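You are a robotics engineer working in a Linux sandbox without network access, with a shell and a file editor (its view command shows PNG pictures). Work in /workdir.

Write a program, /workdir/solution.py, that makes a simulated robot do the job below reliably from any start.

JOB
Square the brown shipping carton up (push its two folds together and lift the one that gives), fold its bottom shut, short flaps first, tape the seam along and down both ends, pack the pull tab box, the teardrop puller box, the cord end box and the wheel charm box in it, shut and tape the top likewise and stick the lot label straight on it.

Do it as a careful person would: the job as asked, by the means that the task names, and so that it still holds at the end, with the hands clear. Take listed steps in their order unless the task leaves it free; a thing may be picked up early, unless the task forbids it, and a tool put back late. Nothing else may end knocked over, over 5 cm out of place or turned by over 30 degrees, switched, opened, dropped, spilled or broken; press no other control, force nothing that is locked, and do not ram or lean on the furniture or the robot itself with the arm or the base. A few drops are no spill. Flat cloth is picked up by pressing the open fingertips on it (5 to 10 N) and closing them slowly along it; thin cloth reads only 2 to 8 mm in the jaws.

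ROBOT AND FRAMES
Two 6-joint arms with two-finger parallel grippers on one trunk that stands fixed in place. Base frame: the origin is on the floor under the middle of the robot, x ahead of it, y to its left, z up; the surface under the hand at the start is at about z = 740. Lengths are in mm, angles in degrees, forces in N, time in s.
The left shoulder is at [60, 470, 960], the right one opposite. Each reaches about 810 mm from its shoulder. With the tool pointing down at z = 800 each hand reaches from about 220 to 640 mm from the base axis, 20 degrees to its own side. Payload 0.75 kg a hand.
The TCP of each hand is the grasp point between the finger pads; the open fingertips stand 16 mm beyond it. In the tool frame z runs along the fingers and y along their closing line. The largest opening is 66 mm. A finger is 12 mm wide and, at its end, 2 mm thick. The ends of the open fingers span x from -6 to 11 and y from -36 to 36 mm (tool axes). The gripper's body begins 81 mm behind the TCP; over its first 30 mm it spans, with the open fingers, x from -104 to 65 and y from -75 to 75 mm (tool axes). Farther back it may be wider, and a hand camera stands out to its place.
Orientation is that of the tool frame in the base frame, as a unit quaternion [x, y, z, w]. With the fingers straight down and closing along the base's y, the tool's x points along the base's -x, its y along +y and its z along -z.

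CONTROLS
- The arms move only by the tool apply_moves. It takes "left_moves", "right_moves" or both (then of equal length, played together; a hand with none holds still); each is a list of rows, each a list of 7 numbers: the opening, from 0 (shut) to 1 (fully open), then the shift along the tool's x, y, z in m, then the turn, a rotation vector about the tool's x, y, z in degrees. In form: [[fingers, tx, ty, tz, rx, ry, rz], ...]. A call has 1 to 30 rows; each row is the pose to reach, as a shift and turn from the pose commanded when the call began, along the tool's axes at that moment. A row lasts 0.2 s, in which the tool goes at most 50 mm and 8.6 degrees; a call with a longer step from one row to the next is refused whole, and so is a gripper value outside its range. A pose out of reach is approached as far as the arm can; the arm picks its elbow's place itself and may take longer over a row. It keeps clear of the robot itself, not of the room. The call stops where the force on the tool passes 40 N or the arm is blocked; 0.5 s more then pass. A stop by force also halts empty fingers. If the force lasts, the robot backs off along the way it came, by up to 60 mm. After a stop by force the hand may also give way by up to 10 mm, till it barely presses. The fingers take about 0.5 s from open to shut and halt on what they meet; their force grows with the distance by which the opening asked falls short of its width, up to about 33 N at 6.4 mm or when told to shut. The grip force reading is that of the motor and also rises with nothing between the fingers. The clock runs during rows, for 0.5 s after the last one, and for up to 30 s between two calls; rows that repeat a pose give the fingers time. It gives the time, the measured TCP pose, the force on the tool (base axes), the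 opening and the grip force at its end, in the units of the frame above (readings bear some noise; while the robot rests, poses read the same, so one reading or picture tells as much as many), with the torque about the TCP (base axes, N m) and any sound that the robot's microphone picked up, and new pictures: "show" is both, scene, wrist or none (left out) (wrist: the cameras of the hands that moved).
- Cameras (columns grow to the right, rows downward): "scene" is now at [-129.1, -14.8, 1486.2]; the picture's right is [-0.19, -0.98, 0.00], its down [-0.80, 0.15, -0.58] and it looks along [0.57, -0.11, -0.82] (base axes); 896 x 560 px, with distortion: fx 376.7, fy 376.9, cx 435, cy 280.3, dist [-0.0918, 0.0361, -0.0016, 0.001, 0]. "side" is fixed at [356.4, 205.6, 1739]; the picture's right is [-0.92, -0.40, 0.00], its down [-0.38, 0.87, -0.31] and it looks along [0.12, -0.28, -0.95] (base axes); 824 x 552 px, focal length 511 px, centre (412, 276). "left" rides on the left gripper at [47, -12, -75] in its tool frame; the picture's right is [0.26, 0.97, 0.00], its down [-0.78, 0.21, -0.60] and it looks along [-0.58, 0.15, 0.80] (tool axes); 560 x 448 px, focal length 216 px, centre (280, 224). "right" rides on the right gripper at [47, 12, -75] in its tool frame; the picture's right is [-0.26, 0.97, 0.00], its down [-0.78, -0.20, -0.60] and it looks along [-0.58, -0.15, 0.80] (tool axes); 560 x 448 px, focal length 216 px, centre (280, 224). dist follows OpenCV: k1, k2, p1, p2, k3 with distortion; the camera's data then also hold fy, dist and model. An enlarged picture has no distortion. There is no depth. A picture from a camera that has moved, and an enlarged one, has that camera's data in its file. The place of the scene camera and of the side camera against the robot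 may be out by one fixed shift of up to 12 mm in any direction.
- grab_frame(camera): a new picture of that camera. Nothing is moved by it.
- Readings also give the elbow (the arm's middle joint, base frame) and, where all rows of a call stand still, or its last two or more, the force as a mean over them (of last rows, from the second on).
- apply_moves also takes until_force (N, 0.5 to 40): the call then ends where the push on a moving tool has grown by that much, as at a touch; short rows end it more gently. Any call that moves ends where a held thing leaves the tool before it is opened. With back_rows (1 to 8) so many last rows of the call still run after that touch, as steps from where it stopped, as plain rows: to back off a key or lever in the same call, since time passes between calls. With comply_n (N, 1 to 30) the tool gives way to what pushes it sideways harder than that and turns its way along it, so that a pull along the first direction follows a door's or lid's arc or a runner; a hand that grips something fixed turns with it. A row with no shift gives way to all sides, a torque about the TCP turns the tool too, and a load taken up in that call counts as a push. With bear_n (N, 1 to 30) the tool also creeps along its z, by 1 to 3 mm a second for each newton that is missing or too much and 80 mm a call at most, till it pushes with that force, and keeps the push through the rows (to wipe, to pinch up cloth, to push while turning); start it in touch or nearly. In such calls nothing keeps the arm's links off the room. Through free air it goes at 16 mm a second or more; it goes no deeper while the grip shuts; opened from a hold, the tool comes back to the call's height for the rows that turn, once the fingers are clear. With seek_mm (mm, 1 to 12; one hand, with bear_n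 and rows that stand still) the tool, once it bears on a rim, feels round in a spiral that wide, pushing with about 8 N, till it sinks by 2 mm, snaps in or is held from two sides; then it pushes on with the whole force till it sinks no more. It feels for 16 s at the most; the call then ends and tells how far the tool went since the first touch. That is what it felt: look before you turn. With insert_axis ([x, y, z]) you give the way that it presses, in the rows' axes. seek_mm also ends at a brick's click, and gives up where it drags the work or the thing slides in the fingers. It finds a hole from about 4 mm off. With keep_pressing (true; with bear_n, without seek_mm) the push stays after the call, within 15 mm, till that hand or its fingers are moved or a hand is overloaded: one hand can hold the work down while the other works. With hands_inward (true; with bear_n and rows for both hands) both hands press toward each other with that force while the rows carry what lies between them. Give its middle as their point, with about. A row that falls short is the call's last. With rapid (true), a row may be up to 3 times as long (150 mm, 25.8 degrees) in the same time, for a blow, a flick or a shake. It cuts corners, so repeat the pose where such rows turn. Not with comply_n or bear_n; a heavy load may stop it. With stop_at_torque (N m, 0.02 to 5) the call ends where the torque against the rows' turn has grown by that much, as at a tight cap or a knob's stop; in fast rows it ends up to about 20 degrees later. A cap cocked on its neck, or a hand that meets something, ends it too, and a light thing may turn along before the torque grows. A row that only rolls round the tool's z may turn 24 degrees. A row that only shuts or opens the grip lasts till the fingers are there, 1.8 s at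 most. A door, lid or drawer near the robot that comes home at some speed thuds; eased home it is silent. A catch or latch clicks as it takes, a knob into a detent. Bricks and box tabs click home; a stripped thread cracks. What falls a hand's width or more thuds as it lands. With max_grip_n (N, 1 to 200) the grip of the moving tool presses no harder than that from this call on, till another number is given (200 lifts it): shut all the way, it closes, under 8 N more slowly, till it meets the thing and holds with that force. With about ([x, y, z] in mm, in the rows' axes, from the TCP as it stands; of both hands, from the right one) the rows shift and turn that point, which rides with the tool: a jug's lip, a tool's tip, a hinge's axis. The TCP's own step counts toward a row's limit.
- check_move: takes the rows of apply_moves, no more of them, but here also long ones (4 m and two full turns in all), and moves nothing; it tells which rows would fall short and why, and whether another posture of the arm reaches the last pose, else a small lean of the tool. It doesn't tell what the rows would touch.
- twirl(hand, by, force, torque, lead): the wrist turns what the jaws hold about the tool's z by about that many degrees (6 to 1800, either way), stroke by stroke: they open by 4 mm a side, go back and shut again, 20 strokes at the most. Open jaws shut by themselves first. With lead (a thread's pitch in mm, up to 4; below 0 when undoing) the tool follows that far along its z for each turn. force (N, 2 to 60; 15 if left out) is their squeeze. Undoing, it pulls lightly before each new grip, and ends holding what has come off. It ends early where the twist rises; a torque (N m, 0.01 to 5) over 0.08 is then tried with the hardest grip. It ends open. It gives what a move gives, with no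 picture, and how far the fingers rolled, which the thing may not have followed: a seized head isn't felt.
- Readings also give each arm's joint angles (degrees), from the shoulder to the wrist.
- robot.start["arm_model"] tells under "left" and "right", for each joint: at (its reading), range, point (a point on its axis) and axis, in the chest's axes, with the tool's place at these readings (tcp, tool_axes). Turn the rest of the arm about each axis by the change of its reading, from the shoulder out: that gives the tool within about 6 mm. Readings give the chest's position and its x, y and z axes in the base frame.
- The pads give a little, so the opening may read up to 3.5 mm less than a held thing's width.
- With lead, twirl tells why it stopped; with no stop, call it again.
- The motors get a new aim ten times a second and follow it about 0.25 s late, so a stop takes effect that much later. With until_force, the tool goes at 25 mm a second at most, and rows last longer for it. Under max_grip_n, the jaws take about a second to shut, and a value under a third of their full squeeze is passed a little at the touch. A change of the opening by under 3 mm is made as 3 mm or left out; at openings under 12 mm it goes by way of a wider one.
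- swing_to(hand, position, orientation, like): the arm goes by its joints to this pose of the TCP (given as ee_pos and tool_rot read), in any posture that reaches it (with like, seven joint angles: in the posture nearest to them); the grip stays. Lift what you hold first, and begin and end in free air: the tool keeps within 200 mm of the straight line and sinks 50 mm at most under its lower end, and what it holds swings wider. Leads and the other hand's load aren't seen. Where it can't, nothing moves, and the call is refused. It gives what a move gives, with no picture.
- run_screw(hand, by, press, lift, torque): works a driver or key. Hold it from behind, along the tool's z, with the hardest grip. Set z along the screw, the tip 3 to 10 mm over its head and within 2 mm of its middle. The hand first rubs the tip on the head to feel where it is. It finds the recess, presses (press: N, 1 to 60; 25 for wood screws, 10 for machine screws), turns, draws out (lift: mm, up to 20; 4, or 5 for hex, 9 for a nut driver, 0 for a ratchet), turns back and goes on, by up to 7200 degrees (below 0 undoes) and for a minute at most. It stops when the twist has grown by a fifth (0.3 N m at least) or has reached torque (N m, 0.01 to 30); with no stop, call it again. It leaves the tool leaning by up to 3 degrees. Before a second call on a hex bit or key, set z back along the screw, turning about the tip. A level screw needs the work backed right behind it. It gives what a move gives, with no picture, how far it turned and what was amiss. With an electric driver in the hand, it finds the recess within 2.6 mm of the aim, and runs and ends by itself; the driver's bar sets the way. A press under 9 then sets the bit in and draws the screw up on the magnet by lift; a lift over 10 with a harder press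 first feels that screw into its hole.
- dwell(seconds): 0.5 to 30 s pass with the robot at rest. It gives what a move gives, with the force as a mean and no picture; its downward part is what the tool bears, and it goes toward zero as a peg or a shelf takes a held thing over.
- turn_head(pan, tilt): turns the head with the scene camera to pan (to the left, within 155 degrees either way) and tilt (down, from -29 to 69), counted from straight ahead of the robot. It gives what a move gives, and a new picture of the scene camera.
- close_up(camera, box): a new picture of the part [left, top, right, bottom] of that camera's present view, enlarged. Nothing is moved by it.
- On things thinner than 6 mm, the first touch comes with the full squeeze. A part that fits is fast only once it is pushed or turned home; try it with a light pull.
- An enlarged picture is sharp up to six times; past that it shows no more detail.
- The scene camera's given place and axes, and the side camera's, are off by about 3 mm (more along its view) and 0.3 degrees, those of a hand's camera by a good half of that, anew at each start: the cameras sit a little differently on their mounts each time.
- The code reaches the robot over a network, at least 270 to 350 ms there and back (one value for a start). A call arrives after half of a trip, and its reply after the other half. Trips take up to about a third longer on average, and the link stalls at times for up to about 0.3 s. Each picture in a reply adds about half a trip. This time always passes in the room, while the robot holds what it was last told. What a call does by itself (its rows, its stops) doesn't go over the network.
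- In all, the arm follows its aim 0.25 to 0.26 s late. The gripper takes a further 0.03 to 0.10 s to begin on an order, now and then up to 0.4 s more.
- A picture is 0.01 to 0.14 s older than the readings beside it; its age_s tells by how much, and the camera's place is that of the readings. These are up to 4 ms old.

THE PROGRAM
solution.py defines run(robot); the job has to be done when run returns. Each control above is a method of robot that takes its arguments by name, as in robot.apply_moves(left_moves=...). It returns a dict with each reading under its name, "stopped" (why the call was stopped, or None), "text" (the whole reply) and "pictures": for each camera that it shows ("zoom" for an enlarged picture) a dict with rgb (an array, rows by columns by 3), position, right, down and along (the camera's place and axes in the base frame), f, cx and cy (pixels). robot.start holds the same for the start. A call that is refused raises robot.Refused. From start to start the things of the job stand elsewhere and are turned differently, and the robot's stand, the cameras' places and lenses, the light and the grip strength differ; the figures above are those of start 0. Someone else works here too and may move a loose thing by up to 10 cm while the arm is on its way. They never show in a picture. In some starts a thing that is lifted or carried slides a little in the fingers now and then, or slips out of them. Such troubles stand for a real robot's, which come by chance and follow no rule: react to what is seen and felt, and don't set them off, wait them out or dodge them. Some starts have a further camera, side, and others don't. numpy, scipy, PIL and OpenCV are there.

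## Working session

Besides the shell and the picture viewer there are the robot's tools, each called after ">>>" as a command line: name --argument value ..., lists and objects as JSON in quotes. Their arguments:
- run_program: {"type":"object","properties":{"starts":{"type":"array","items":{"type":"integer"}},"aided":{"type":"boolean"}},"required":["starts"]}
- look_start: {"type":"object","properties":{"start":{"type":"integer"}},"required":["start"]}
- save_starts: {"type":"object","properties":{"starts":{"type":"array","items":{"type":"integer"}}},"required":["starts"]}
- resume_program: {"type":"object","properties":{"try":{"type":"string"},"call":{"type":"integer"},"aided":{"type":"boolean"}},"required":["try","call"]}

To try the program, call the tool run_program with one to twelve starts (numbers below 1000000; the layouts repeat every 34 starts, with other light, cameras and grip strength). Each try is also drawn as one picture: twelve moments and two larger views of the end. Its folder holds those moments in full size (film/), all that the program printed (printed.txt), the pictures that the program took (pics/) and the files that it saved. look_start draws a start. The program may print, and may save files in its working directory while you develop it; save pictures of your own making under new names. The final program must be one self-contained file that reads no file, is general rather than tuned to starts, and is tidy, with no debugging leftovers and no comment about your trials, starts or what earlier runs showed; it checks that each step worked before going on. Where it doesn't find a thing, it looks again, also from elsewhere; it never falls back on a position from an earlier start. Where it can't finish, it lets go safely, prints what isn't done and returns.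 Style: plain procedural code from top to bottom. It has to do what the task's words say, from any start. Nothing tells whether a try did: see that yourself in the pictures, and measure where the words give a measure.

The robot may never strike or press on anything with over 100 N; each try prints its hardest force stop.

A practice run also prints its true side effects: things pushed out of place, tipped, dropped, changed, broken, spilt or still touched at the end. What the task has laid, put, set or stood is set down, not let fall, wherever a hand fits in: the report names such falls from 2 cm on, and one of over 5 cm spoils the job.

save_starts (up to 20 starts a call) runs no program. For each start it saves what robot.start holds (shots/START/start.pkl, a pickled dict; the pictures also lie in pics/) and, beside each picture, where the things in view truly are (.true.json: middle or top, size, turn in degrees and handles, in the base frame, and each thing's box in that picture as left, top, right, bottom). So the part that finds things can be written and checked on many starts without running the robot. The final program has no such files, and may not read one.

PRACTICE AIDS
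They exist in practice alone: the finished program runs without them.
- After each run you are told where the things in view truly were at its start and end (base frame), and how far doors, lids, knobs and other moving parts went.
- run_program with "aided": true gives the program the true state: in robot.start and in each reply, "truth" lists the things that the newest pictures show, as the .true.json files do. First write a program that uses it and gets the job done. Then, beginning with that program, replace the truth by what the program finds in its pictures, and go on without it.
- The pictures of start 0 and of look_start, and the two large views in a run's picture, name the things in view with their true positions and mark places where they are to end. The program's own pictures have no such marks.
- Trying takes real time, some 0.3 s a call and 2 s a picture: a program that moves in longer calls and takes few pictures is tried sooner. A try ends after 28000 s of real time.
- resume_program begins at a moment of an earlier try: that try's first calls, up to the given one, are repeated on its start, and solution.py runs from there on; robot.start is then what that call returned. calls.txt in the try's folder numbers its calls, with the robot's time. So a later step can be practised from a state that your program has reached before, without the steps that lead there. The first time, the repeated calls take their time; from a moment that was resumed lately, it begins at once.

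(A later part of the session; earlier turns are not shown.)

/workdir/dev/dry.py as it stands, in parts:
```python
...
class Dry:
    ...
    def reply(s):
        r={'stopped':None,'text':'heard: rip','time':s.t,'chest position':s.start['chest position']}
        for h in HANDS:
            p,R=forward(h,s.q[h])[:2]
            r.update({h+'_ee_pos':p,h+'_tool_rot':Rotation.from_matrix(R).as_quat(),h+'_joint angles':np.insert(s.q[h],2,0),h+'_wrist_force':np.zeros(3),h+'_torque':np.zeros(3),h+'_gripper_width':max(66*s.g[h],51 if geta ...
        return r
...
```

```bash
cd /workdir && cat dev/vision.py dev/find.py
```

```text
# ---------------------------------------------------------------- pictures

eyes = {}


def mount_eye(camera, picture):
    """Notes a camera's lens and its place: on its hand, or in the base frame for the scene camera."""
    p, R = arm[camera]['read'] if camera in arm else (np.zeros(3), np.eye(3))
    eyes[camera] = dict(camera=camera, position=R.T @ (vec(picture['position']) - p), f=picture['f'],
                        axes=R.T @ np.column_stack([picture[k] for k in ('right', 'down', 'along')]),
                        centre=vec(picture['cx'], picture['cy']), size=vec(picture['rgb'].shape[1::-1]))


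def project(view, points):
    local = (vec(points) - view['position']) @ view['axes']
    return local[:, :2] / np.maximum(local[:, 2:], 20) * view['f'] + view['centre']


def sample(view, image, points):
    """What an image of this view holds where these points show."""
    columns, rows = np.clip(project(view, points).astype(int), 0, vec(image.shape[::-1]).astype(int) - 1).T
    return image[rows, columns]


def cast(view, pixels, z):
    """Where the lines of sight through these pixels meet the level z."""
    rays = np.column_stack([(pixels - view['centre']) / view['f'], np.ones(len(pixels))]) @ view['axes'].T
    return view['position'] + rays * ((z - view['position'][2]) / np.minimum(rays[:, 2], -.01))[:, None]


def look(camera, points, margin=25):
    """An enlarged picture round these points (margin in mm), with its hues and the camera's true pose."""
    view = dict(eyes[camera])
    if camera in arm:
        p, R = arm[camera]['at'], arm[camera]['facing']
        view.update(position=p + R @ view['position'], axes=R @ view['axes'])
    pixels = project(view, points)
    margin *= view['f'] / np.linalg.norm(np.mean(points, 0) - view['position'])
    box = np.r_[np.clip(pixels.min(0) - margin, 0, view['size'] - 40), np.clip(pixels.max(0) + margin, 40, view['size'])]
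    return develop(view, bot.close_up(camera=camera, box=[int(v) for v in box])['pictures']['zoom'])


def develop(view, picture):
    rgb = cv2.GaussianBlur(picture['rgb'].astype(np.float32), (0, 0), 1) + 4
    r, g, b = np.moveaxis(rgb, 2, 0)
    view.update(f=picture['f'], centre=vec(picture['cx'], picture['cy']), red=np.log(r / g), warm=np.log(g / b),
                light=rgb.mean(2), brown=r - b, white=np.log(b))
    view['rgb'] = picture['rgb']  # dbg
    return view


def hue(view, name):
    """The pixels that show card (taped or not), or one of the plain colours."""
    red, warm, light = view['red'], view['warm'], view['light']
    return {'card': (red > .04) & (red < .6) & (warm > .2) & (red < warm + .05) & (light > 35),
            'orange': (red > .2) & (warm > .62) & (red < warm - .2),
            'yellow': (red > -.08) & (red < .27) & (warm > .72),
            'green': (red < -.4) & (warm > .2),
            'red': (red > .55) & (warm < .5),
            'pink': (red > .2) & (red > warm + .1) & (light > 22),
            'grey': (np.abs(red + .07) < .1) & (np.abs(warm - .07) < .13) & (light > 60)}[name]


def morph(mask, how, size):
    return cv2.morphologyEx(mask.astype(np.uint8), how, cv2.getStructuringElement(cv2.MORPH_ELLIPSE, (int(size) | 1,) * 2)) > 0


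def block(xs, ys, zs):
    return vec([(x, y, z) for x in xs for y in ys for z in zs])


def disc(x, y, radius, zs):
    return vec([(x + radius * cosd(a), y + radius * sind(a), z) for a in range(0, 360, 15) for z in zs])


def at(pose, points):
    """Points shifted and turned by a pose (x, y, yaw)."""
    return vec(points) @ rz(pose[2]).T + [pose[0], pose[1], 0]


def placed(pose, parts):
    return [at(pose, part) for part in parts]


def cover(view, parts):
    """The pixels that these convex parts would cover."""
    mask = np.zeros(view['light'].shape, np.uint8)
    for part in parts:
        cv2.fillConvexPoly(mask, cv2.convexHull(np.clip(project(view, part), -5000, 5000).astype(np.int32)), 1)
    return mask > 0


def outlines(mask, least=150):
    """The outlines of a mask's patches, largest first."""
    tidy = morph(morph(mask, cv2.MORPH_OPEN, 3), cv2.MORPH_CLOSE, 5)
    found = cv2.findContours(tidy.astype(np.uint8), cv2.RETR_EXTERNAL, cv2.CHAIN_APPROX_NONE)[0]
    return [c[:, 0] for c in sorted(found, key=cv2.contourArea, reverse=True) if cv2.contourArea(c) > least]


def patches(view, mask, z):
    """The mask's patches as rectangles on the level z: (x, y, yaw of the long side, length, width)."""
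    found = []
    for line in outlines(mask):
        centre, sides, yaw = cv2.minAreaRect(cast(view, line + .5, z)[:, :2].astype(np.float32))
        found.append(vec(*centre, yaw + 90 * (sides[0] < sides[1]), max(sides), min(sides)))
    return found


def rim(view, mask, parts):
    """Edge pixels of the mask's patches that lie mostly on these parts, without those next to the dark robot."""
    expected = cover(view, parts)
    found = [np.zeros((0, 2), int)]
    if (mask & expected).sum() > 200:
        hidden = morph(~mask & (view['light'] < .62 * np.median(view['light'][mask & expected])), cv2.MORPH_OPEN, 13)
        hidden = morph(hidden, cv2.MORPH_DILATE, 11)
        hidden[:3], hidden[-3:], hidden[:, :3], hidden[:, -3:] = True, True, True, True
        for line in outlines(mask):
            patch = cv2.fillPoly(np.zeros(mask.shape, np.uint8), [line], 1) > 0
            if (patch & expected).sum() > .35 * min(patch.sum(), expected.sum()):
                found.append(line[~hidden[line[:, 1], line[:, 0]]])
    return np.vstack(found)[::4] + .5


def gaps(view, edge, parts):
    """How far (about in mm) each edge pixel lies outside the silhouette of these convex parts."""
    each = []
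    for part in parts:
        pixels = project(view, part)
        hull = pixels[cv2.convexHull(pixels.astype(np.float32), returnPoints=False)[:, 0]]
        normal = (np.roll(hull, -1, 0) - hull)[:, ::-1] * [1, -1]
        normal /= np.linalg.norm(normal, axis=1, keepdims=True) + 1e-9
        each.append((edge @ normal.T - (hull * normal).sum(1)).max(1))
    return (np.min(each, 0) + .5) * np.linalg.norm(parts[0][0] - view['position']) / view['f']


def fit(misses, guess, spread, scales=(20, 12, 12, 8, 6, 4, 3, 2, 2, 1.5, 1, 1, 1, 1)):
    """Least squares that heeds outliers less and less, and stays within about spread of the guess."""
    x, spread = vec(guess), vec(spread)
    for scale in scales:
        r = misses(x)
        J = np.column_stack([(misses(x + d) - r) * 1000 for d in np.eye(len(x)) / 1000])
        weight = .12 / (scale ** 2 + r ** 2)
        x = x - np.linalg.solve(J.T @ (J * weight[:, None]) + np.diag(spread ** -2), J.T @ (weight * r) + (x - guess) / spread ** 2)
    return x


def overhead(view, image, pose, z, radius, scale):
    """The image as seen from above on the level z: a square round the pose, with its columns along the pose's x."""
    lens = vec([view['f'], 0, view['centre'][0] - .5], [0, view['f'], view['centre'][1] - .5], [0, 0, 1])
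    plane = np.column_stack([scale * rz(pose[2])[:, :2], at(pose, [-radius, -radius, z]) - view['position']])
    return cv2.warpPerspective(image.astype(np.float32), lens @ view['axes'].T @ plane, (int(2 * radius / scale) + 1,) * 2,
                               flags=cv2.INTER_LINEAR | cv2.WARP_INVERSE_MAP, borderMode=cv2.BORDER_REPLICATE)


def bright_rectangle(view, image, size, z, near, reach, scale, yaws):
    """The pose within reach at which a level rectangle is brighter than its surroundings on all four sides, and how clearly."""
    soft = cv2.GaussianBlur(image.astype(np.float32), (0, 0), max(scale, 1) * view['f'] / np.linalg.norm(vec(*near[:2], z) - view['position']))
    a, b = np.round(vec(size) / 2 / scale).astype(int)
    rim_width = max(a, b) + 2
    radius = reach + rim_width * scale
    best = None, -1
    for yaw in yaws:
        dy, dx = np.gradient(overhead(view, soft, (*near[:2], yaw), z, radius, scale), scale)
        steep = np.hypot(dx, dy) + .02 / scale
        ends, sides = cv2.blur(dx / steep, (1, 2 * b - 3)), cv2.blur(dy / steep, (2 * a - 3, 1))
        edges = vec([np.roll(ends, a, 1), -np.roll(ends, -a, 1), np.roll(sides, b, 0), -np.roll(sides, -b, 0)])
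        score = (edges.min(0) + edges.mean(0) / 2)[rim_width:-rim_width, rim_width:-rim_width] / 1.5
        j, i = np.unravel_index(score.argmax(), score.shape)
        if score[j, i] > best[1]:
            best = vec(*at((*near[:2], yaw), [i * scale - reach, j * scale - reach, 0])[:2], yaw), score[j, i]
    return best


# ---------------------------------------------------------------- finding things

BOXES = {'pull tab box': 'yellow', 'teardrop puller box': 'green', 'cord end box': None, 'wheel charm box': 'red'}
BOX_HEIGHT, LABEL_LEVEL = 34, 815
RESTS = {'left': vec(240, 520, 1040), 'right': vec(240, -520, 1040)}

# The flat carton: x across its folds, y to the left; its upper layer bulges a little.
FLAT_CARTON = [np.column_stack([part[:, :2], np.interp(part[:, 1], [-260, -40, 110], [751.2, 752, 744.2])]) for part in (
    block((-45.5, 45.5), (-260.7, -40, 110.5), [0]), block((-117.2, 117.2), (-257.3, -40, 106), [0]),
    block((-120.7, 120.7), (-257.3, -43), [0]))] + [block((-120.7, 120.7), (-107, 106), [743.6])]

# The red parts of the tape gun, x from its handle to its roller.
GUN_HUB, GUN_HANDLE = disc(37.5, 9, 36.5, [793]), block((-150, -22), (-28.3, -8.6), (754, 781))

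seen = {}
site = {}


def square(near, reach):
    return block((near[0] - reach, near[0] + reach), (near[1] - reach, near[1] + reach), (TABLE, TABLE + 60))


def upper_side(yaw):
    return (yaw + 90) % 180 - 90


def card(view, parts):
    """The pixels of bare card, without the table's tint beside it."""
    mask = hue(view, 'card') & (view['warm'] < .62)
    inside = mask & cover(view, parts)
    return mask & (view['brown'] > .55 * np.median(view['brown'][inside])) if inside.any() else mask


def outline_pose(view, mask, parts_at, guess, spread):
    """The pose that puts the silhouette of parts_at(pose) on the mask's edge, and the share of the edge that agrees."""
    edge = rim(view, mask, parts_at(guess))
    if len(edge) < 30:
        return guess, 0
    pose = fit(lambda x: gaps(view, edge, parts_at(x)), guess, spread)
    return pose, np.mean(np.abs(gaps(view, edge, parts_at(pose))) < 2.5)


def shifted(pose, x, y):
    return vec(*at(pose, [x, y, 0])[:2], pose[2])


def spot_flat_carton(view, near, reach):
    solid = morph(morph(hue(view, 'card') & (view['warm'] < .62), cv2.MORPH_CLOSE, 5), cv2.MORPH_OPEN, view['f'] / 25)
    guesses = [shifted((x, y, upper_side(yaw + 90)), 0, 75) for x, y, yaw, length, width in patches(view, solid, TABLE + 8)
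               if 320 < length < 470 and 200 < width < 330]
    for guess in guesses + [near] * (len(near) == 3):
        mask = card(view, placed(guess, FLAT_CARTON))
        pose, share = outline_pose(view, mask, lambda x: placed(x, FLAT_CARTON), guess, [50, 50, 20])
        if share > .5:
            return pose


def spot_gun(view, near, reach):
    red = hue(view, 'red')
    found = patches(view, red, TABLE + 45)
    guesses = [shifted((*hub[:2], np.degrees(np.arctan2(*(hub - handle)[1::-1])) - 12), -38, -9)
               for hub in found if 55 < hub[4] <= hub[3] < 100
               for handle in found if 90 < handle[3] < 190 and handle[4] < 65 and 100 < np.linalg.norm(handle[:2] - hub[:2]) < 165]
    for guess in guesses + [near] * (len(near) == 3):
        pose, share = outline_pose(view, red, lambda x: placed(x, [GUN_HUB, GUN_HANDLE]), guess, [30, 30, 15])
        if share > .5:
            return pose


def spot_rectangle(view, size, z, near, reach, yaws):
    pose, clear = bright_rectangle(view, view['white'], size, z, near, reach, 2, yaws)
    if clear > .4:
        pose, clear = bright_rectangle(view, view['white'], size, z, pose, 5, .5, pose[2] + np.arange(-4, 4.1, .5))
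        return pose if clear > .4 else None


def spot_label(view, near, reach):
    return spot_rectangle(view, (114, 76), LABEL_LEVEL, near, reach, range(-60, 61, 4))


def spot_box(view, near, reach, colour):
    """A coloured box is told by its colour and placed by its label; the white one by its top or its label."""
    if colour:
        tries = [((77, 39), patch, 24) for patch in patches(view, hue(view, colour), TABLE + 22)
                 if 70 < patch[3] < 140 and 40 < patch[4] < 110]
    else:
        tries = [((90, 52), near, reach), ((77, 39), near, reach)]
        coloured = [cv2.convexHull(line) for other in filter(None, BOXES.values()) for line in outlines(hue(view, other))]
        cv2.fillPoly(view['white'], [hull for hull in coloured if len(view['white']) ** 2 / 4 > cv2.contourArea(hull)], 3.5)
        stroke = 4 * view['f'] / np.linalg.norm(vec(*near[:2], TABLE) - view['position'])
        view['white'] = cv2.morphologyEx(view['white'], cv2.MORPH_CLOSE, np.ones((int(stroke) | 1,) * 2))
    for size, place, reach in tries:
        pose = spot_rectangle(view, size, TABLE + BOX_HEIGHT, place, reach, range(0, 180, 4))
        if pose is not None:
            return pose


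# For each thing: how to spot it, its radius, and the middle and reach of the part of the table where it belongs.
THINGS = {'flat carton': (spot_flat_carton, 290, (450, -150), 200), 'tape gun': (spot_gun, 190, (480, -500), 200),
          'label': (spot_label, 80, (600, 120), 240),
          **{name: (partial(spot_box, colour=colour), 65, (420, 200), 300) for name, colour in BOXES.items()}}


def rest(*hands):
    hands = [h for h in hands if np.linalg.norm(aim(h) - RESTS[h]) > 30]
    if hands:
        move(**{h: [to(vec(*aim(h)[:2], max(aim(h)[2], 1000)))] for h in hands})
        move(**{h: via(h, RESTS[h], DOWN) for h in hands})


def gaze(h, p, target, roll=0):
    """Way points that take a hand to p with its camera on the target."""
    return via(h, p, axes(target - p, np.cross(UP, p - arm[h]['shoulder'])) @ rz(roll) @ ry(22)) + [to()]


def glance(name, camera, near):
    """The pose of a thing in a close view of the place near, or None."""
    spot, radius = THINGS[name][:2]
    return None if near is None else spot(look(camera, square(near, radius), 10), near, 16)


def find(name, hand=None):
    """The pose (x, y, yaw) of a thing on the table: where it was, elsewhere, with the arms out of the way, or from a hand."""
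    spot, radius, home, reach = THINGS[name]
    free = [h for h in HANDS if not arm[h]['holds'] and not arm[h]['push'].any()]

    def still(camera):
        pose = glance(name, camera, seen.get(name))
        return pose if pose is not None and moved(seen[name], pose) < 15 else None

    def anywhere(camera):
        return glance(name, camera, spot(look(camera, square(home, reach + radius / 2), 0), home, reach))

    def sightings():
        yield from map(still, [hand, 'scene'] if hand else ['scene'])
        note('search', name)
        rest(*free)
        yield still('scene')
        yield anywhere('scene')
        for h in sorted(free, key=lambda h: abs(RESTS[h][1] - home[1])):
            go(h, gaze(h, (RESTS[h] + vec(*home, 1060)) / 2, vec(*home, TABLE)))
            pose = anywhere(h)
            rest(h)
            yield pose

    for pose in sightings():
        if pose is not None:
            seen[name] = pose
            return pose
    raise Trouble(f'the {name} was not found')


def moved(was, now):
    """About how far, in mm, a thing has moved between two poses."""
    return np.hypot(np.linalg.norm(now[:2] - was[:2]), upper_side(now[2] - was[2]))


def hover(name, h, place_over, g=1):
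    """Takes a hand to place_over(pose of a thing), until the thing is seen to stay there. Gives its pose."""
    pose, stayed = find(name), False
    for _ in range(4):
        p, R = place_over(pose)
        level = max(aim(h)[2], p[2] + 40)
        go(h, to(vec(*aim(h)[:2], level)))
        go(h, via(h, vec(*p[:2], min(level, max(p[2] + 40, 950))), R, g) + [to(p), to()])
        if not stayed:
            was, pose = pose, find(name, h)
            stayed = moved(was, pose) < 12
        if stayed and np.linalg.norm(aim(h) - p) < 1:
            return pose
    raise Trouble(f'the {name} does not stay in its place')


def see_carton(parts_at, spread, *guesses):
    """The opened carton's pose and shape from its silhouette: near one of the guesses, or else all round the best."""
    view = look('scene', np.vstack([part for guess in guesses for part in parts_at(guess)]), 120)
    mask = hue(view, 'card')
    edge = rim(view, mask, [part for guess in guesses for part in parts_at(guess)])

    def fitted(start):
        near = edge[np.abs(gaps(view, edge, parts_at(start))) < 30]
        shape = fit(lambda x: gaps(view, near, parts_at(x)), start, spread, (12, 8, 6, 4, 3, 2, 2, 1.5, 1.5, 1.5))
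        whole = len(outlines(cover(view, parts_at(start)))[0]) / 4
        return np.sum(np.abs(gaps(view, edge, parts_at(shape))) < 2.5) / whole, shape, start

    support, shape, guess = max(map(fitted, guesses), key=lambda found: found[0])
    if support < .5:
        others = [fitted(guess + np.r_[shift, 0]) for shift in block(*[range(-80, 81, 40)] * 2, (-18, 0, 18))]
        support, shape, _ = max([(support + .1, shape, guess)] + others, key=lambda found: found[0])
    noteview('carton', view, mask, parts_at(shape), shape, support, guess)
    require(support > .4, 'the carton does not look as it should')
    return shape


def table_edges():
    """The x of the table's front edge and the y of its left edge."""
    view = look('scene', block((170, 750), (-400, 620), [TABLE]), 0)
    top = overhead(view, np.log(view['light']), (450, 150, 0), TABLE, 450, 3)
    ahead = np.percentile(top[:210, :140], 85, axis=0)
    front = 3 * np.flatnonzero((ahead < np.median(ahead[-30:]) - .4) | (np.arange(140) < 73))[-1] + 3
    bare = overhead(view, (view['warm'] < .3) & (view['light'] > 55), (450, 150, 0), TABLE, 450, 3)
    return front, 310 + 3 * np.r_[bare[204:274, front // 3 + 20:front // 3 + 110].mean(1) < .4, True].argmax()


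# ---------------------------------------------------------------- calibration

# Places and rolls from which each hand's camera views the flat carton.
VIEWS = {'left': [(280, 70, 990, 20), (380, 30, 940, 30), (440, 30, 940, 50), (460, 80, 930, -40), (340, 170, 910, -50),
                  (410, 100, 990, -130), (450, 30, 1020, -160)],
         'right': [(280, -480, 950, -40), (440, -340, 1010, -110), (330, -300, 990, -110), (370, -260, 970, -30),
                   (400, -340, 920, 60), (410, -280, 930, 90), (380, -360, 980, 140)]}

# Unknowns: the carton's pose; each camera's shift and turn on its mount; each arm's joint offsets and shift.
UNKNOWNS = {'scene': slice(3, 9), 'left': slice(9, 24), 'right': slice(24, 39)}
SPREADS = np.r_[[50] * 3, [7] * 3, [.3] * 3, ([1.7] * 3 + [.17] * 3 + [3] * 6 + [6] * 3) * 2]


def sighting(camera, pose):
    """The flat carton's edge in a new picture, and the arm's readings with it."""
    parts = placed(pose, FLAT_CARTON)
    view = look(camera, at(pose, block((-122, 122), (-260, 110), [TABLE + 6])), 50)
    shot = dict(camera=camera, f=view['f'], centre=view['centre'], edge=rim(view, card(view, parts), parts))
    if camera in arm:
        shot.update(read=arm[camera]['read'], q=vec(latest[camera + '_joint angles'])[JOINTS])
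    return shot


def sighting_gaps(shots, x):
    parts, each = placed(x[:3], FLAT_CARTON), []
    for shot in shots:
        camera, error = shot['camera'], x[UNKNOWNS[shot['camera']]]
        p, R = np.zeros(3), np.eye(3)
        if camera in arm:
            (p0, R0, _, _), (p1, R1, _, _) = forward(camera, shot['q']), forward(camera, shot['q'] + error[6:12])
            p, R = shot['read'][0] + p1 - p0 + error[12:], R1 @ R0.T @ shot['read'][1]
        view = dict(shot, position=p + R @ (eyes[camera]['position'] + error[:3]), axes=R @ rot(error[3:6]) @ eyes[camera]['axes'])
        each.append(gaps(view, shot['edge'], parts))
    return each


def calibrate():
    """Brings both arms and all cameras into one frame by viewing the flat carton from many sides."""
    for _ in range(3):
        pose = find('flat carton')
        shots = [sighting('scene', pose)]
        for places in zip(*VIEWS.values()):
            move(*[gaze(h, vec(place[:3]), at(pose, [0, -75, TABLE]), place[3]) for h, place in zip(HANDS, places)])
            shots += [sighting(h, pose) for h in HANDS]
        rest(*HANDS)
        if moved(pose, find('flat carton')) > 2:
            continue
        shots = [shot for shot in shots if len(shot['edge']) > 30]
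        x = fit(lambda x: np.concatenate(sighting_gaps(shots, x)), np.r_[pose, np.zeros(36)], SPREADS,
                (20, 12, 12, 8, 6, 4, 3, 2, 2, 1.5) + (1,) * 10)
        good = [shot['camera'] for shot, gap in zip(shots, sighting_gaps(shots, x)) if np.median(np.abs(gap)) < 1.5]
        note('calibrated', x, [np.median(np.abs(gap)) for gap in sighting_gaps(shots, x)])
        if 'scene' in good and all(good.count(h) >= 5 for h in HANDS):
            break
    else:
        raise Trouble('the arms and cameras could not be calibrated')
    for camera, eye in eyes.items():
        error = x[UNKNOWNS[camera]]
        eye.update(position=eye['position'] + error[:3], axes=rot(error[3:6]) @ eye['axes'])
        if camera in arm:
            arm[camera].update(offset=error[6:12], shift=error[12:])
    take_readings(dict(latest))
    for h in HANDS:
        restart(h)
    seen['flat carton'] = x[:3]
```

```bash
cd /workdir && sed -i "s/else 21 if arm\[h\]\['contact'\] is G\['MIDDLE'\] else 3)/else 21 if arm[h]['contact'] is G['MIDDLE'] else .3 if h=='left' else 3)/" dev/dry.py && (for l in 3 22; do python3 dev/dry.py $l 2>&1 | tail -6; done)
```

```text
== layout 3
L leave_tube:2070 leave_lip:2049 l [351. -87. 745.] [ 76.  58.  66. -64.  47.  -6.] plate 181
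L attempt:1668 stand_carton_up:2166 r [462. -45. 988.] [ 39.  33.  57.  24.  70. -56.] jump 27
L tape_up:1394 tape_seam:1340 r [ 428. -225.  782.] [  36.   17.  144. -165.   81.   -2.] fore 168
== layout 22
L leave_tube:2070 leave_lip:2049 l [358. -61. 755.] [ 70.  46.  89. -92.  25.   6.] plate 180
L tape_up:1394 tape_seam:1340 r [ 428. -225.  782.] [  36.   17.  144. -165.   81.   -2.] fore 168
```

>>> run_program --starts '[50,51,53,55,56,57,58,59,60,61,62,63]' --aided true

```text
start 50: the program ran to its end; ended at 1437 s after 906 calls; force stops 0; side effects: none; picture: runs/099_start50/film.png
truly, at the start (base frame, mm): brown shipping carton middle [470.0, -140.0, 742.0], turned -90.0 degrees; pull tab box middle [372.0, 25.0, 757.0], turned 162.0 degrees; brown shipping carton inside top [430.0, -140.0, 818.0], turned -90.0 degrees; teardrop puller box middle [332.0, 159.0, 757.0], turned 81.0 degrees; cord end box middle [510.0, 60.0, 757.0], turned -2.0 degrees; wheel charm box middle [492.0, 174.0, 757.0], turned 81.0 degrees; lot label middle [654.0, 115.0, 815.0], turned -90.0 degrees; brown shipping carton left bottom flap middle [390.0, -105.0, 748.0], turned to 0.0 degrees (shut 90.0, open 0.0); brown shipping carton front bottom flap middle [386.0, -140.0, 742.0], turned to 0.0 degrees (shut 90.0, open 0.0); brown shipping carton left wall middle [470.0, -105.0, 748.0], turned to 2.0 degrees (shut 90.0, open 0.0); brown shipping carton back bottom flap middle [386.0, -290.0, 751.0], turned to 0.0 degrees (shut 90.0, open 0.0); brown shipping carton back wall middle [470.0, -290.0, 751.0], turned to 178.0 degrees (shut 90.0, open 0.0); brown shipping carton left top flap middle [550.0, -105.0, 748.0], turned to 0.0 degrees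 (shut 90.0, open 0.0); brown shipping carton front top flap middle [554.0, -140.0, 742.0], turned to 0.0 degrees (shut 90.0, open 0.0); label feeder middle [680.0, 115.0, 777.0], turned -90.0 degrees; brown shipping carton back top flap middle [554.0, -290.0, 751.0], turned to 0.0 degrees (shut 90.0, open 0.0)
truly, at the end (base frame, mm): brown shipping carton middle [459.0, -63.0, 787.0], turned -69.0 degrees; pull tab box middle [365.0, -32.0, 764.0], turned -159.0 degrees; brown shipping carton inside top [388.0, -91.0, 748.0], turned -69.0 degrees; teardrop puller box middle [390.0, -92.0, 760.0], turned -162.0 degrees; cord end box middle [362.0, -31.0, 798.0], turned 19.0 degrees; wheel charm box middle [388.0, -93.0, 794.0], turned -162.0 degrees; lot label middle [415.0, -83.0, 835.0], turned -158.0 degrees; red tape gun middle [511.0, -535.0, 769.0], turned 12.0 degrees
truly, parts that move: brown shipping carton left bottom flap turns from 90 (shut) to 0 (open) degrees: 0 at the start, 0 to 90 on the way, 89.7 at the end; brown shipping carton front bottom flap turns from 90 (shut) to 0 (open) degrees: 0 at the start, -1 to 90.3 on the way, 90 at the end; brown shipping carton left wall turns from 90 (shut) to 0 (open) degrees: 2 at the start, 2 to 135 on the way, 90.2 at the end; brown shipping carton back bottom flap turns from 90 (shut) to 0 (open) degrees: 0 at the start, -9 to 90.3 on the way, 90 at the end; brown shipping carton back wall turns from 90 (shut) to 0 (open) degrees: 178 at the start, 45 to 178 on the way, 89.8 at the end; brown shipping carton left top flap turns from 90 (shut) to 0 (open) degrees: 0 at the start, 0 to 92.5 on the way, 89.9 at the end; brown shipping carton front top flap turns from 90 (shut) to 0 (open) degrees: 0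 at the start, -0.2 to 90.3 on the way, 90.3 at the end; brown shipping carton back top flap turns from 90 (shut) to 0 (open) degrees: 0 at the start, -1.8 to 90.3 on the way, 90 at the end

start 51: the program ran to its end; ended at 1459 s after 901 calls; force stops 0; side effects: none; picture: runs/099_start51/film.png
truly, at the start (base frame, mm): brown shipping carton middle [365.0, -105.0, 742.0], turned -75.0 degrees; pull tab box middle [339.0, 91.0, 757.0], turned 100.0 degrees; brown shipping carton inside top [326.0, -115.0, 818.0], turned -75.0 degrees; teardrop puller box middle [372.0, 254.0, 757.0], turned 49.0 degrees; cord end box middle [478.0, 93.0, 757.0], turned 54.0 degrees; wheel charm box middle [492.0, 211.0, 757.0], turned -86.0 degrees; lot label middle [598.0, 157.0, 815.0], turned -79.0 degrees; brown shipping carton left bottom flap middle [278.0, -91.0, 748.0], turned to 0.0 degrees (shut 90.0, open 0.0); brown shipping carton left wall middle [356.0, -71.0, 748.0], turned to 2.0 degrees (shut 90.0, open 0.0); brown shipping carton front bottom flap middle [284.0, -126.0, 742.0], turned to 0.0 degrees (shut 90.0, open 0.0); brown shipping carton left top flap middle [433.0, -50.0, 748.0], turned to 0.0 degrees (shut 90.0, open 0.0); brown shipping carton front top flap middle [446.0, -83.0, 742.0], turned to 0.0 degrees (shut 90.0, open 0.0); label feeder middle [624.0, 162.0, 777.0], turned -79.0 degrees; brown shipping carton back bottom flap middle [322.0, -271.0, 751.0], turned to 0.0 degrees (shut 90.0, open 0.0); brown shipping carton back wall middle [403.0, -250.0, 751.0], turned to 178.0 degrees (shut 90.0, open 0.0); brown shipping carton back top flap middle [484.0, -228.0, 751.0], turned to 0.0 degrees (shut 90.0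, open 0.0)
truly, at the end (base frame, mm): brown shipping carton middle [445.0, -67.0, 787.0], turned -68.0 degrees; pull tab box middle [354.0, -34.0, 764.0], turned -159.0 degrees; teardrop puller box middle [376.0, -97.0, 760.0], turned 22.0 degrees; cord end box middle [349.0, -34.0, 798.0], turned -159.0 degrees; wheel charm box middle [375.0, -97.0, 794.0], turned 22.0 degrees; lot label middle [406.0, -90.0, 835.0], turned -157.0 degrees; red tape gun middle [473.0, -485.0, 769.0], turned 6.0 degrees
truly, parts that move: brown shipping carton left bottom flap turns from 90 (shut) to 0 (open) degrees: 0 at the start, -0.8 to 90.7 on the way, 89.7 at the end; brown shipping carton left wall turns from 90 (shut) to 0 (open) degrees: 2 at the start, 2 to 134.5 on the way, 90.6 at the end; brown shipping carton front bottom flap turns from 90 (shut) to 0 (open) degrees: 0 at the start, -1.7 to 90.3 on the way, 90 at the end; brown shipping carton left top flap turns from 90 (shut) to 0 (open) degrees: 0 at the start, 0 to 91.8 on the way, 89.9 at the end; brown shipping carton front top flap turns from 90 (shut) to 0 (open) degrees: 0 at the start, 0 to 90.3 on the way, 90.3 at the end; brown shipping carton back bottom flap turns from 90 (shut) to 0 (open) degrees: 0 at the start, -7.2 to 90.3 on the way, 90 at the end; brown shipping carton back wall turns from 90 (shut) to 0 (open) degrees: 178 at the start, 45 to 178 on the way, 89.4 at the end; brown shipping carton back top flap turns from 90 (shut) to 0 (open) degrees: 0 at the start, -2.3 to 90.3 on the way, 90.1 at the end

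start 53: the program ran to its end; ended at 1565 s after 964 calls; force stops 0; side effects: none; picture: runs/099_start53/film.png
truly, at the start (base frame, mm): pull tab box middle [327.0, 38.0, 757.0], turned 39.0 degrees; brown shipping carton inside top [423.0, -199.0, 818.0], turned -106.0 degrees; teardrop puller box middle [334.0, 141.0, 757.0], turned 162.0 degrees; cord end box middle [499.0, 39.0, 757.0], turned 68.0 degrees; wheel charm box middle [468.0, 157.0, 757.0], turned -35.0 degrees; lot label middle [601.0, 37.0, 815.0], turned -90.0 degrees; brown shipping carton front bottom flap middle [381.0, -187.0, 742.0], turned to 0.0 degrees (shut 90.0, open 0.0); brown shipping carton left bottom flap middle [394.0, -155.0, 748.0], turned to 0.0 degrees (shut 90.0, open 0.0); brown shipping carton back bottom flap middle [340.0, -332.0, 751.0], turned to 0.0 degrees (shut 90.0, open 0.0); brown shipping carton left wall middle [471.0, -176.0, 748.0], turned to 2.0 degrees (shut 90.0, open 0.0); brown shipping carton back wall middle [421.0, -354.0, 751.0], turned to 178.0 degrees (shut 90.0, open 0.0); brown shipping carton left top flap middle [548.0, -198.0, 748.0], turned to 0.0 degrees (shut 90.0, open 0.0); brown shipping carton front top flap middle [542.0, -233.0, 742.0], turned to 0.0 degrees (shut 90.0, open 0.0); brown shipping carton back top flap middle [501.0, -377.0, 751.0], turned to 0.0 degrees (shut 90.0, open 0.0); label feeder middle [627.0, 37.0, 777.0], turned -90.0 degrees
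truly, at the end (base frame, mm): brown shipping carton middle [462.0, -152.0, 787.0], turned -86.0 degrees; pull tab box middle [385.0, -98.0, 764.0], turned -176.0 degrees; brown shipping carton inside top [386.0, -158.0, 748.0], turned -86.0 degrees; teardrop puller box middle [390.0, -163.0, 760.0], turned -175.0 degrees; cord end box middle [384.0, -99.0, 798.0], turned 4.0 degrees; wheel charm box middle [387.0, -167.0, 794.0], turned 5.0 degrees; lot label middle [415.0, -164.0, 835.0], turned -175.0 degrees; red tape gun middle [443.0, -612.0, 769.0], turned 23.0 degrees; brown shipping carton right top flap middle [390.0, -235.0, 826.0], turned to 94.0 degrees (shut 90.0, open 0.0); brown shipping carton right wall middle [394.0, -273.0, 787.0], turned to 87.4 degrees (shut 90.0, open 0.0); brown shipping carton back top flap middle [348.0, -168.0, 833.0], turned to 89.8 degrees (shut 90.0, open 0.0); brown shipping carton right bottom flap middle [390.0, -235.0, 745.0], turned to 89.7 degrees (shut 90.0, open 0.0); brown shipping carton back wall middle [310.0, -170.0, 787.0], turned to 92.6 degrees (shut 90.0, open 0.0)
truly, parts that move: brown shipping carton front bottom flap turns from 90 (shut) to 0 (open) degrees: 0 at the start, -0.1 to 90.3 on the way, 90 at the end; brown shipping carton left bottom flap turns from 90 (shut) to 0 (open) degrees: 0 at the start, 0 to 90.1 on the way, 89.7 at the end; brown shipping carton back bottom flap turns from 90 (shut) to 0 (open) degrees: 0 at the start, -9 to 90.3 on the way, 90 at the end; brown shipping carton left wall turns from 90 (shut) to 0 (open) degrees: 2 at the start, 2 to 135 on the way, 87.4 at the end; brown shipping carton back wall turns from 90 (shut) to 0 (open) degrees: 178 at the start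, 45 to 178 on the way, 92.6 at the end; brown shipping carton left top flap turns from 90 (shut) to 0 (open) degrees: 0 at the start, 0 to 90.5 on the way, 89.9 at the end; brown shipping carton front top flap turns from 90 (shut) to 0 (open) degrees: 0 at the start, -1.7 to 90.3 on the way, 90.2 at the end; brown shipping carton back top flap turns from 90 (shut) to 0 (open) degrees: 0 at the start, -1.5 to 90.4 on the way, 89.8 at the end

start 55: the program ran to its end; ended at 1434 s after 892 calls; force stops 2, the hardest at 40 N; side effects: lot carton back top is still touched; lot carton front top is still touched; tape gun is still touched; picture: runs/099_start55/film.png
truly, at the start (base frame, mm): brown shipping carton middle [433.0, -234.0, 742.0], turned -118.0 degrees; pull tab box middle [312.0, -7.0, 757.0], turned -108.0 degrees; brown shipping carton inside top [398.0, -215.0, 818.0], turned -118.0 degrees; teardrop puller box middle [315.0, 148.0, 757.0], turned -82.0 degrees; cord end box middle [478.0, -8.0, 757.0], turned 48.0 degrees; wheel charm box middle [491.0, 132.0, 757.0], turned -58.0 degrees; lot label middle [605.0, 58.0, 815.0], turned -108.0 degrees; brown shipping carton left bottom flap middle [379.0, -165.0, 748.0], turned to 0.0 degrees (shut 90.0, open 0.0); brown shipping carton front bottom flap middle [359.0, -194.0, 742.0], turned to 0.0 degrees (shut 90.0, open 0.0); brown shipping carton left wall middle [449.0, -203.0, 748.0], turned to 2.0 degrees (shut 90.0, open 0.0); brown shipping carton back bottom flap middle [288.0, -326.0, 751.0], turned to 0.0 degrees (shut 90.0, open 0.0); brown shipping carton back wall middle [362.0, -366.0, 751.0], turned to 178.0 degrees (shut 90.0, open 0.0); brown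 shipping carton right bottom flap middle [275.0, -359.0, 744.0], turned to -0.0 degrees (shut 90.0, open 0.0); brown shipping carton left top flap middle [520.0, -240.0, 748.0], turned to 0.0 degrees (shut 90.0, open 0.0); brown shipping carton front top flap middle [507.0, -273.0, 742.0], turned to 0.0 degrees (shut 90.0, open 0.0); label feeder middle [630.0, 50.0, 777.0], turned -108.0 degrees
truly, at the end (base frame, mm): brown shipping carton middle [453.0, -60.0, 787.0], turned -65.0 degrees; pull tab box middle [363.0, -34.0, 764.0], turned 32.0 degrees; teardrop puller box middle [386.0, -98.0, 760.0], turned 31.0 degrees; cord end box middle [360.0, -35.0, 798.0], turned -148.0 degrees; wheel charm box middle [388.0, -98.0, 794.0], turned 31.0 degrees; lot label middle [605.0, 58.0, 815.0], turned -108.0 degrees; brown shipping carton left top flap middle [355.0, -28.0, 829.0], turned to 89.5 degrees (shut 90.0, open 0.0); red tape gun middle [474.0, -278.0, 978.0], turned -56.0 degrees; brown shipping carton left wall middle [337.0, 6.0, 787.0], turned to 88.0 degrees (shut 90.0, open 0.0); brown shipping carton front top flap middle [419.0, -76.0, 837.0], turned to 84.1 degrees (shut 90.0, open 0.0); brown shipping carton back top flap middle [351.0, -114.0, 838.0], turned to 83.2 degrees (shut 90.0, open 0.0); brown shipping carton left bottom flap middle [355.0, -28.0, 745.0], turned to 89.7 degrees (shut 90.0, open 0.0); brown shipping carton back wall middle [316.0, -130.0, 787.0], turned to 92.0 degrees (shut 90.0, open 0.0); brown shipping carton front bottom flap middle [419.0, -76.0, 742.0], turned to 90.0 degrees (shut 90.0, open 0.0); brown shipping carton back bottom flap middle [351.0, -113.0, 742.0], turned to 90.0 degrees (shut 90.0, open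 0.0); brown shipping carton right top flap middle [415.0, -162.0, 829.0], turned to 89.5 degrees (shut 90.0, open 0.0)
truly, parts that move: brown shipping carton left bottom flap turns from 90 (shut) to 0 (open) degrees: 0 at the start, 0 to 90 on the way, 89.7 at the end; brown shipping carton front bottom flap turns from 90 (shut) to 0 (open) degrees: 0 at the start, -0.2 to 90.3 on the way, 90 at the end; brown shipping carton left wall turns from 90 (shut) to 0 (open) degrees: 2 at the start, 2 to 112.8 on the way, 88 at the end; brown shipping carton back bottom flap turns from 90 (shut) to 0 (open) degrees: 0 at the start, -7.5 to 90.3 on the way, 90 at the end; brown shipping carton back wall turns from 90 (shut) to 0 (open) degrees: 178 at the start, 45 to 178 on the way, 92 at the end; brown shipping carton right bottom flap turns from 90 (shut) to 0 (open) degrees: -0 at the start, -0 to 153.5 on the way, 89.7 at the end; brown shipping carton left top flap turns from 90 (shut) to 0 (open) degrees: 0 at the start, 0 to 90 on the way, 89.5 at the end; brown shipping carton front top flap turns from 90 (shut) to 0 (open) degrees: 0 at the start, -1.2 to 90.3 on the way, 84.1 at the end
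TROUBLE a pose was out of reach ['attempt:1668', 'tape_up:1394', 'tape_seam:1340', 'go:299']

start 56: the program ran to its end; ended at 1633 s after 982 calls; force stops 0; side effects: none; picture: runs/099_start56/film.png
truly, at the start (base frame, mm): brown shipping carton middle [429.0, -127.0, 742.0], turned -73.0 degrees; pull tab box middle [373.0, 64.0, 757.0], turned -39.0 degrees; brown shipping carton inside top [391.0, -138.0, 818.0], turned -73.0 degrees; teardrop puller box middle [369.0, 189.0, 757.0], turned 152.0 degrees; cord end box middle [531.0, 53.0, 757.0], turned -1.0 degrees; wheel charm box middle [492.0, 165.0, 757.0], turned 21.0 degrees; lot label middle [647.0, 98.0, 815.0], turned -91.0 degrees; brown shipping carton left bottom flap middle [342.0, -116.0, 748.0], turned to 0.0 degrees (shut 90.0, open 0.0); brown shipping carton front bottom flap middle [348.0, -151.0, 742.0], turned to 0.0 degrees (shut 90.0, open 0.0); brown shipping carton left wall middle [419.0, -93.0, 748.0], turned to 2.0 degrees (shut 90.0, open 0.0); brown shipping carton back bottom flap middle [392.0, -294.0, 751.0], turned to 0.0 degrees (shut 90.0, open 0.0); brown shipping carton left top flap middle [495.0, -70.0, 748.0], turned to 0.0 degrees (shut 90.0, open 0.0); brown shipping carton back wall middle [472.0, -270.0, 751.0], turned to 178.0 degrees (shut 90.0, open 0.0); brown shipping carton front top flap middle [509.0, -103.0, 742.0], turned to 0.0 degrees (shut 90.0, open 0.0); brown shipping carton back top flap middle [552.0, -246.0, 751.0], turned to 0.0 degrees (shut 90.0, open 0.0); label feeder middle [673.0, 97.0, 777.0], turned -91.0 degrees
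truly, at the end (base frame, mm): brown shipping carton middle [459.0, -65.0, 787.0], turned -70.0 degrees; pull tab box middle [370.0, -29.0, 764.0], turned 20.0 degrees; teardrop puller box middle [390.0, -91.0, 760.0], turned -163.0 degrees; cord end box middle [357.0, -29.0, 798.0], turned 16.0 degrees; wheel charm box middle [392.0, -91.0, 794.0], turned 17.0 degrees; lot label middle [417.0, -84.0, 835.0], turned -159.0 degrees; red tape gun middle [513.0, -501.0, 769.0], turned 21.0 degrees
truly, parts that move: brown shipping carton left bottom flap turns from 90 (shut) to 0 (open) degrees: 0 at the start, -0.1 to 91.6 on the way, 89.7 at the end; brown shipping carton front bottom flap turns from 90 (shut) to 0 (open) degrees: 0 at the start, -2.3 to 90.3 on the way, 90 at the end; brown shipping carton left wall turns from 90 (shut) to 0 (open) degrees: 2 at the start, 2 to 133.6 on the way, 90.4 at the end; brown shipping carton back bottom flap turns from 90 (shut) to 0 (open) degrees: 0 at the start, -8.5 to 90.3 on the way, 90 at the end; brown shipping carton left top flap turns from 90 (shut) to 0 (open) degrees: 0 at the start, 0 to 90 on the way, 89.9 at the end; brown shipping carton back wall turns from 90 (shut) to 0 (open) degrees: 178 at the start, 45.4 to 178 on the way, 89.6 at the end; brown shipping carton front top flap turns from 90 (shut) to 0 (open) degrees: 0 at the start, -0.2 to 90.3 on the way, 90.2 at the end; brown shipping carton back top flap turns from 90 (shut) to 0 (open) degrees: 0 at the start, -2.3 to 90.3 on the way, 90 at the end

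start 57: the program ran to its end; ended at 1830 s after 1156 calls; force stops 0; side effects: none; picture: runs/099_start57/film.png
truly, at the start (base frame, mm): brown shipping carton middle [384.0, -215.0, 742.0], turned -90.0 degrees; pull tab box middle [326.0, 35.0, 757.0], turned -44.0 degrees; brown shipping carton inside top [344.0, -214.0, 818.0], turned -90.0 degrees; teardrop puller box middle [316.0, 153.0, 757.0], turned -64.0 degrees; cord end box middle [498.0, -8.0, 757.0], turned 121.0 degrees; wheel charm box middle [489.0, 157.0, 757.0], turned 130.0 degrees; lot label middle [604.0, 65.0, 815.0], turned -90.0 degrees; brown shipping carton left bottom flap middle [304.0, -179.0, 748.0], turned to 0.0 degrees (shut 90.0, open 0.0); brown shipping carton left wall middle [384.0, -179.0, 748.0], turned to 2.0 degrees (shut 90.0, open 0.0); brown shipping carton front bottom flap middle [300.0, -214.0, 742.0], turned to 0.0 degrees (shut 90.0, open 0.0); brown shipping carton left top flap middle [464.0, -180.0, 748.0], turned to 0.0 degrees (shut 90.0, open 0.0); brown shipping carton front top flap middle [468.0, -215.0, 742.0], turned to 0.0 degrees (shut 90.0, open 0.0); brown shipping carton back bottom flap middle [299.0, -364.0, 751.0], turned to 0.0 degrees (shut 90.0, open 0.0); brown shipping carton back wall middle [383.0, -364.0, 751.0], turned to 178.0 degrees (shut 90.0, open 0.0); brown shipping carton back top flap middle [467.0, -365.0, 751.0], turned to 0.0 degrees (shut 90.0, open 0.0); label feeder middle [630.0, 65.0, 777.0], turned -90.0 degrees
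truly, at the end (base frame, mm): brown shipping carton middle [407.0, -157.0, 787.0], turned -104.0 degrees; pull tab box middle [353.0, -84.0, 764.0], turned -12.0 degrees; teardrop puller box middle [334.0, -147.0, 760.0], turned -14.0 degrees; cord end box middle [349.0, -80.0, 798.0], turned 164.0 degrees; wheel charm box middle [331.0, -145.0, 794.0], turned 166.0 degrees; lot label middle [420.0, -156.0, 777.0], turned 169.0 degrees; red tape gun middle [462.0, -564.0, 769.0], turned 29.0 degrees; brown shipping carton right wall middle [304.0, -250.0, 787.0], turned to 87.7 degrees (shut 90.0, open 0.0); brown shipping carton right top flap middle [312.0, -212.0, 827.0], turned to 93.2 degrees (shut 90.0, open 0.0); brown shipping carton right bottom flap middle [312.0, -212.0, 745.0], turned to 89.7 degrees (shut 90.0, open 0.0); brown shipping carton back top flap middle [293.0, -134.0, 833.0], turned to 89.7 degrees (shut 90.0, open 0.0); brown shipping carton front top flap middle [370.0, -148.0, 833.0], turned to 90.2 degrees (shut 90.0, open 0.0)
truly, parts that move: brown shipping carton left bottom flap turns from 90 (shut) to 0 (open) degrees: 0 at the start, -0.4 to 91.1 on the way, 89.7 at the end; brown shipping carton left wall turns from 90 (shut) to 0 (open) degrees: 2 at the start, 2 to 134.9 on the way, 87.7 at the end; brown shipping carton front bottom flap turns from 90 (shut) to 0 (open) degrees: 0 at the start, -0.1 to 90.3 on the way, 90 at the end; brown shipping carton left top flap turns from 90 (shut) to 0 (open) degrees: 0 at the start, 0 to 90.8 on the way, 89.9 at the end; brown shipping carton front top flap turns from 90 (shut) to 0 (open) degrees: 0 at the start, -0.9 to 90.3 on the way, 90.2 at the end; brown shipping carton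 back bottom flap turns from 90 (shut) to 0 (open) degrees: 0 at the start, -8.7 to 90.3 on the way, 90 at the end; brown shipping carton back wall turns from 90 (shut) to 0 (open) degrees: 178 at the start, 45 to 178 on the way, 92.3 at the end; brown shipping carton back top flap turns from 90 (shut) to 0 (open) degrees: 0 at the start, -2.4 to 90.4 on the way, 89.7 at the end
TROUBLE the label was not found ['attempt:1668', 'label_carton:1614', 'take_label:1532', 'hover:872']

start 58: the program ran to its end; ended at 1402 s after 890 calls; force stops 1, the hardest at 40 N; side effects: none; picture: runs/099_start58/film.png
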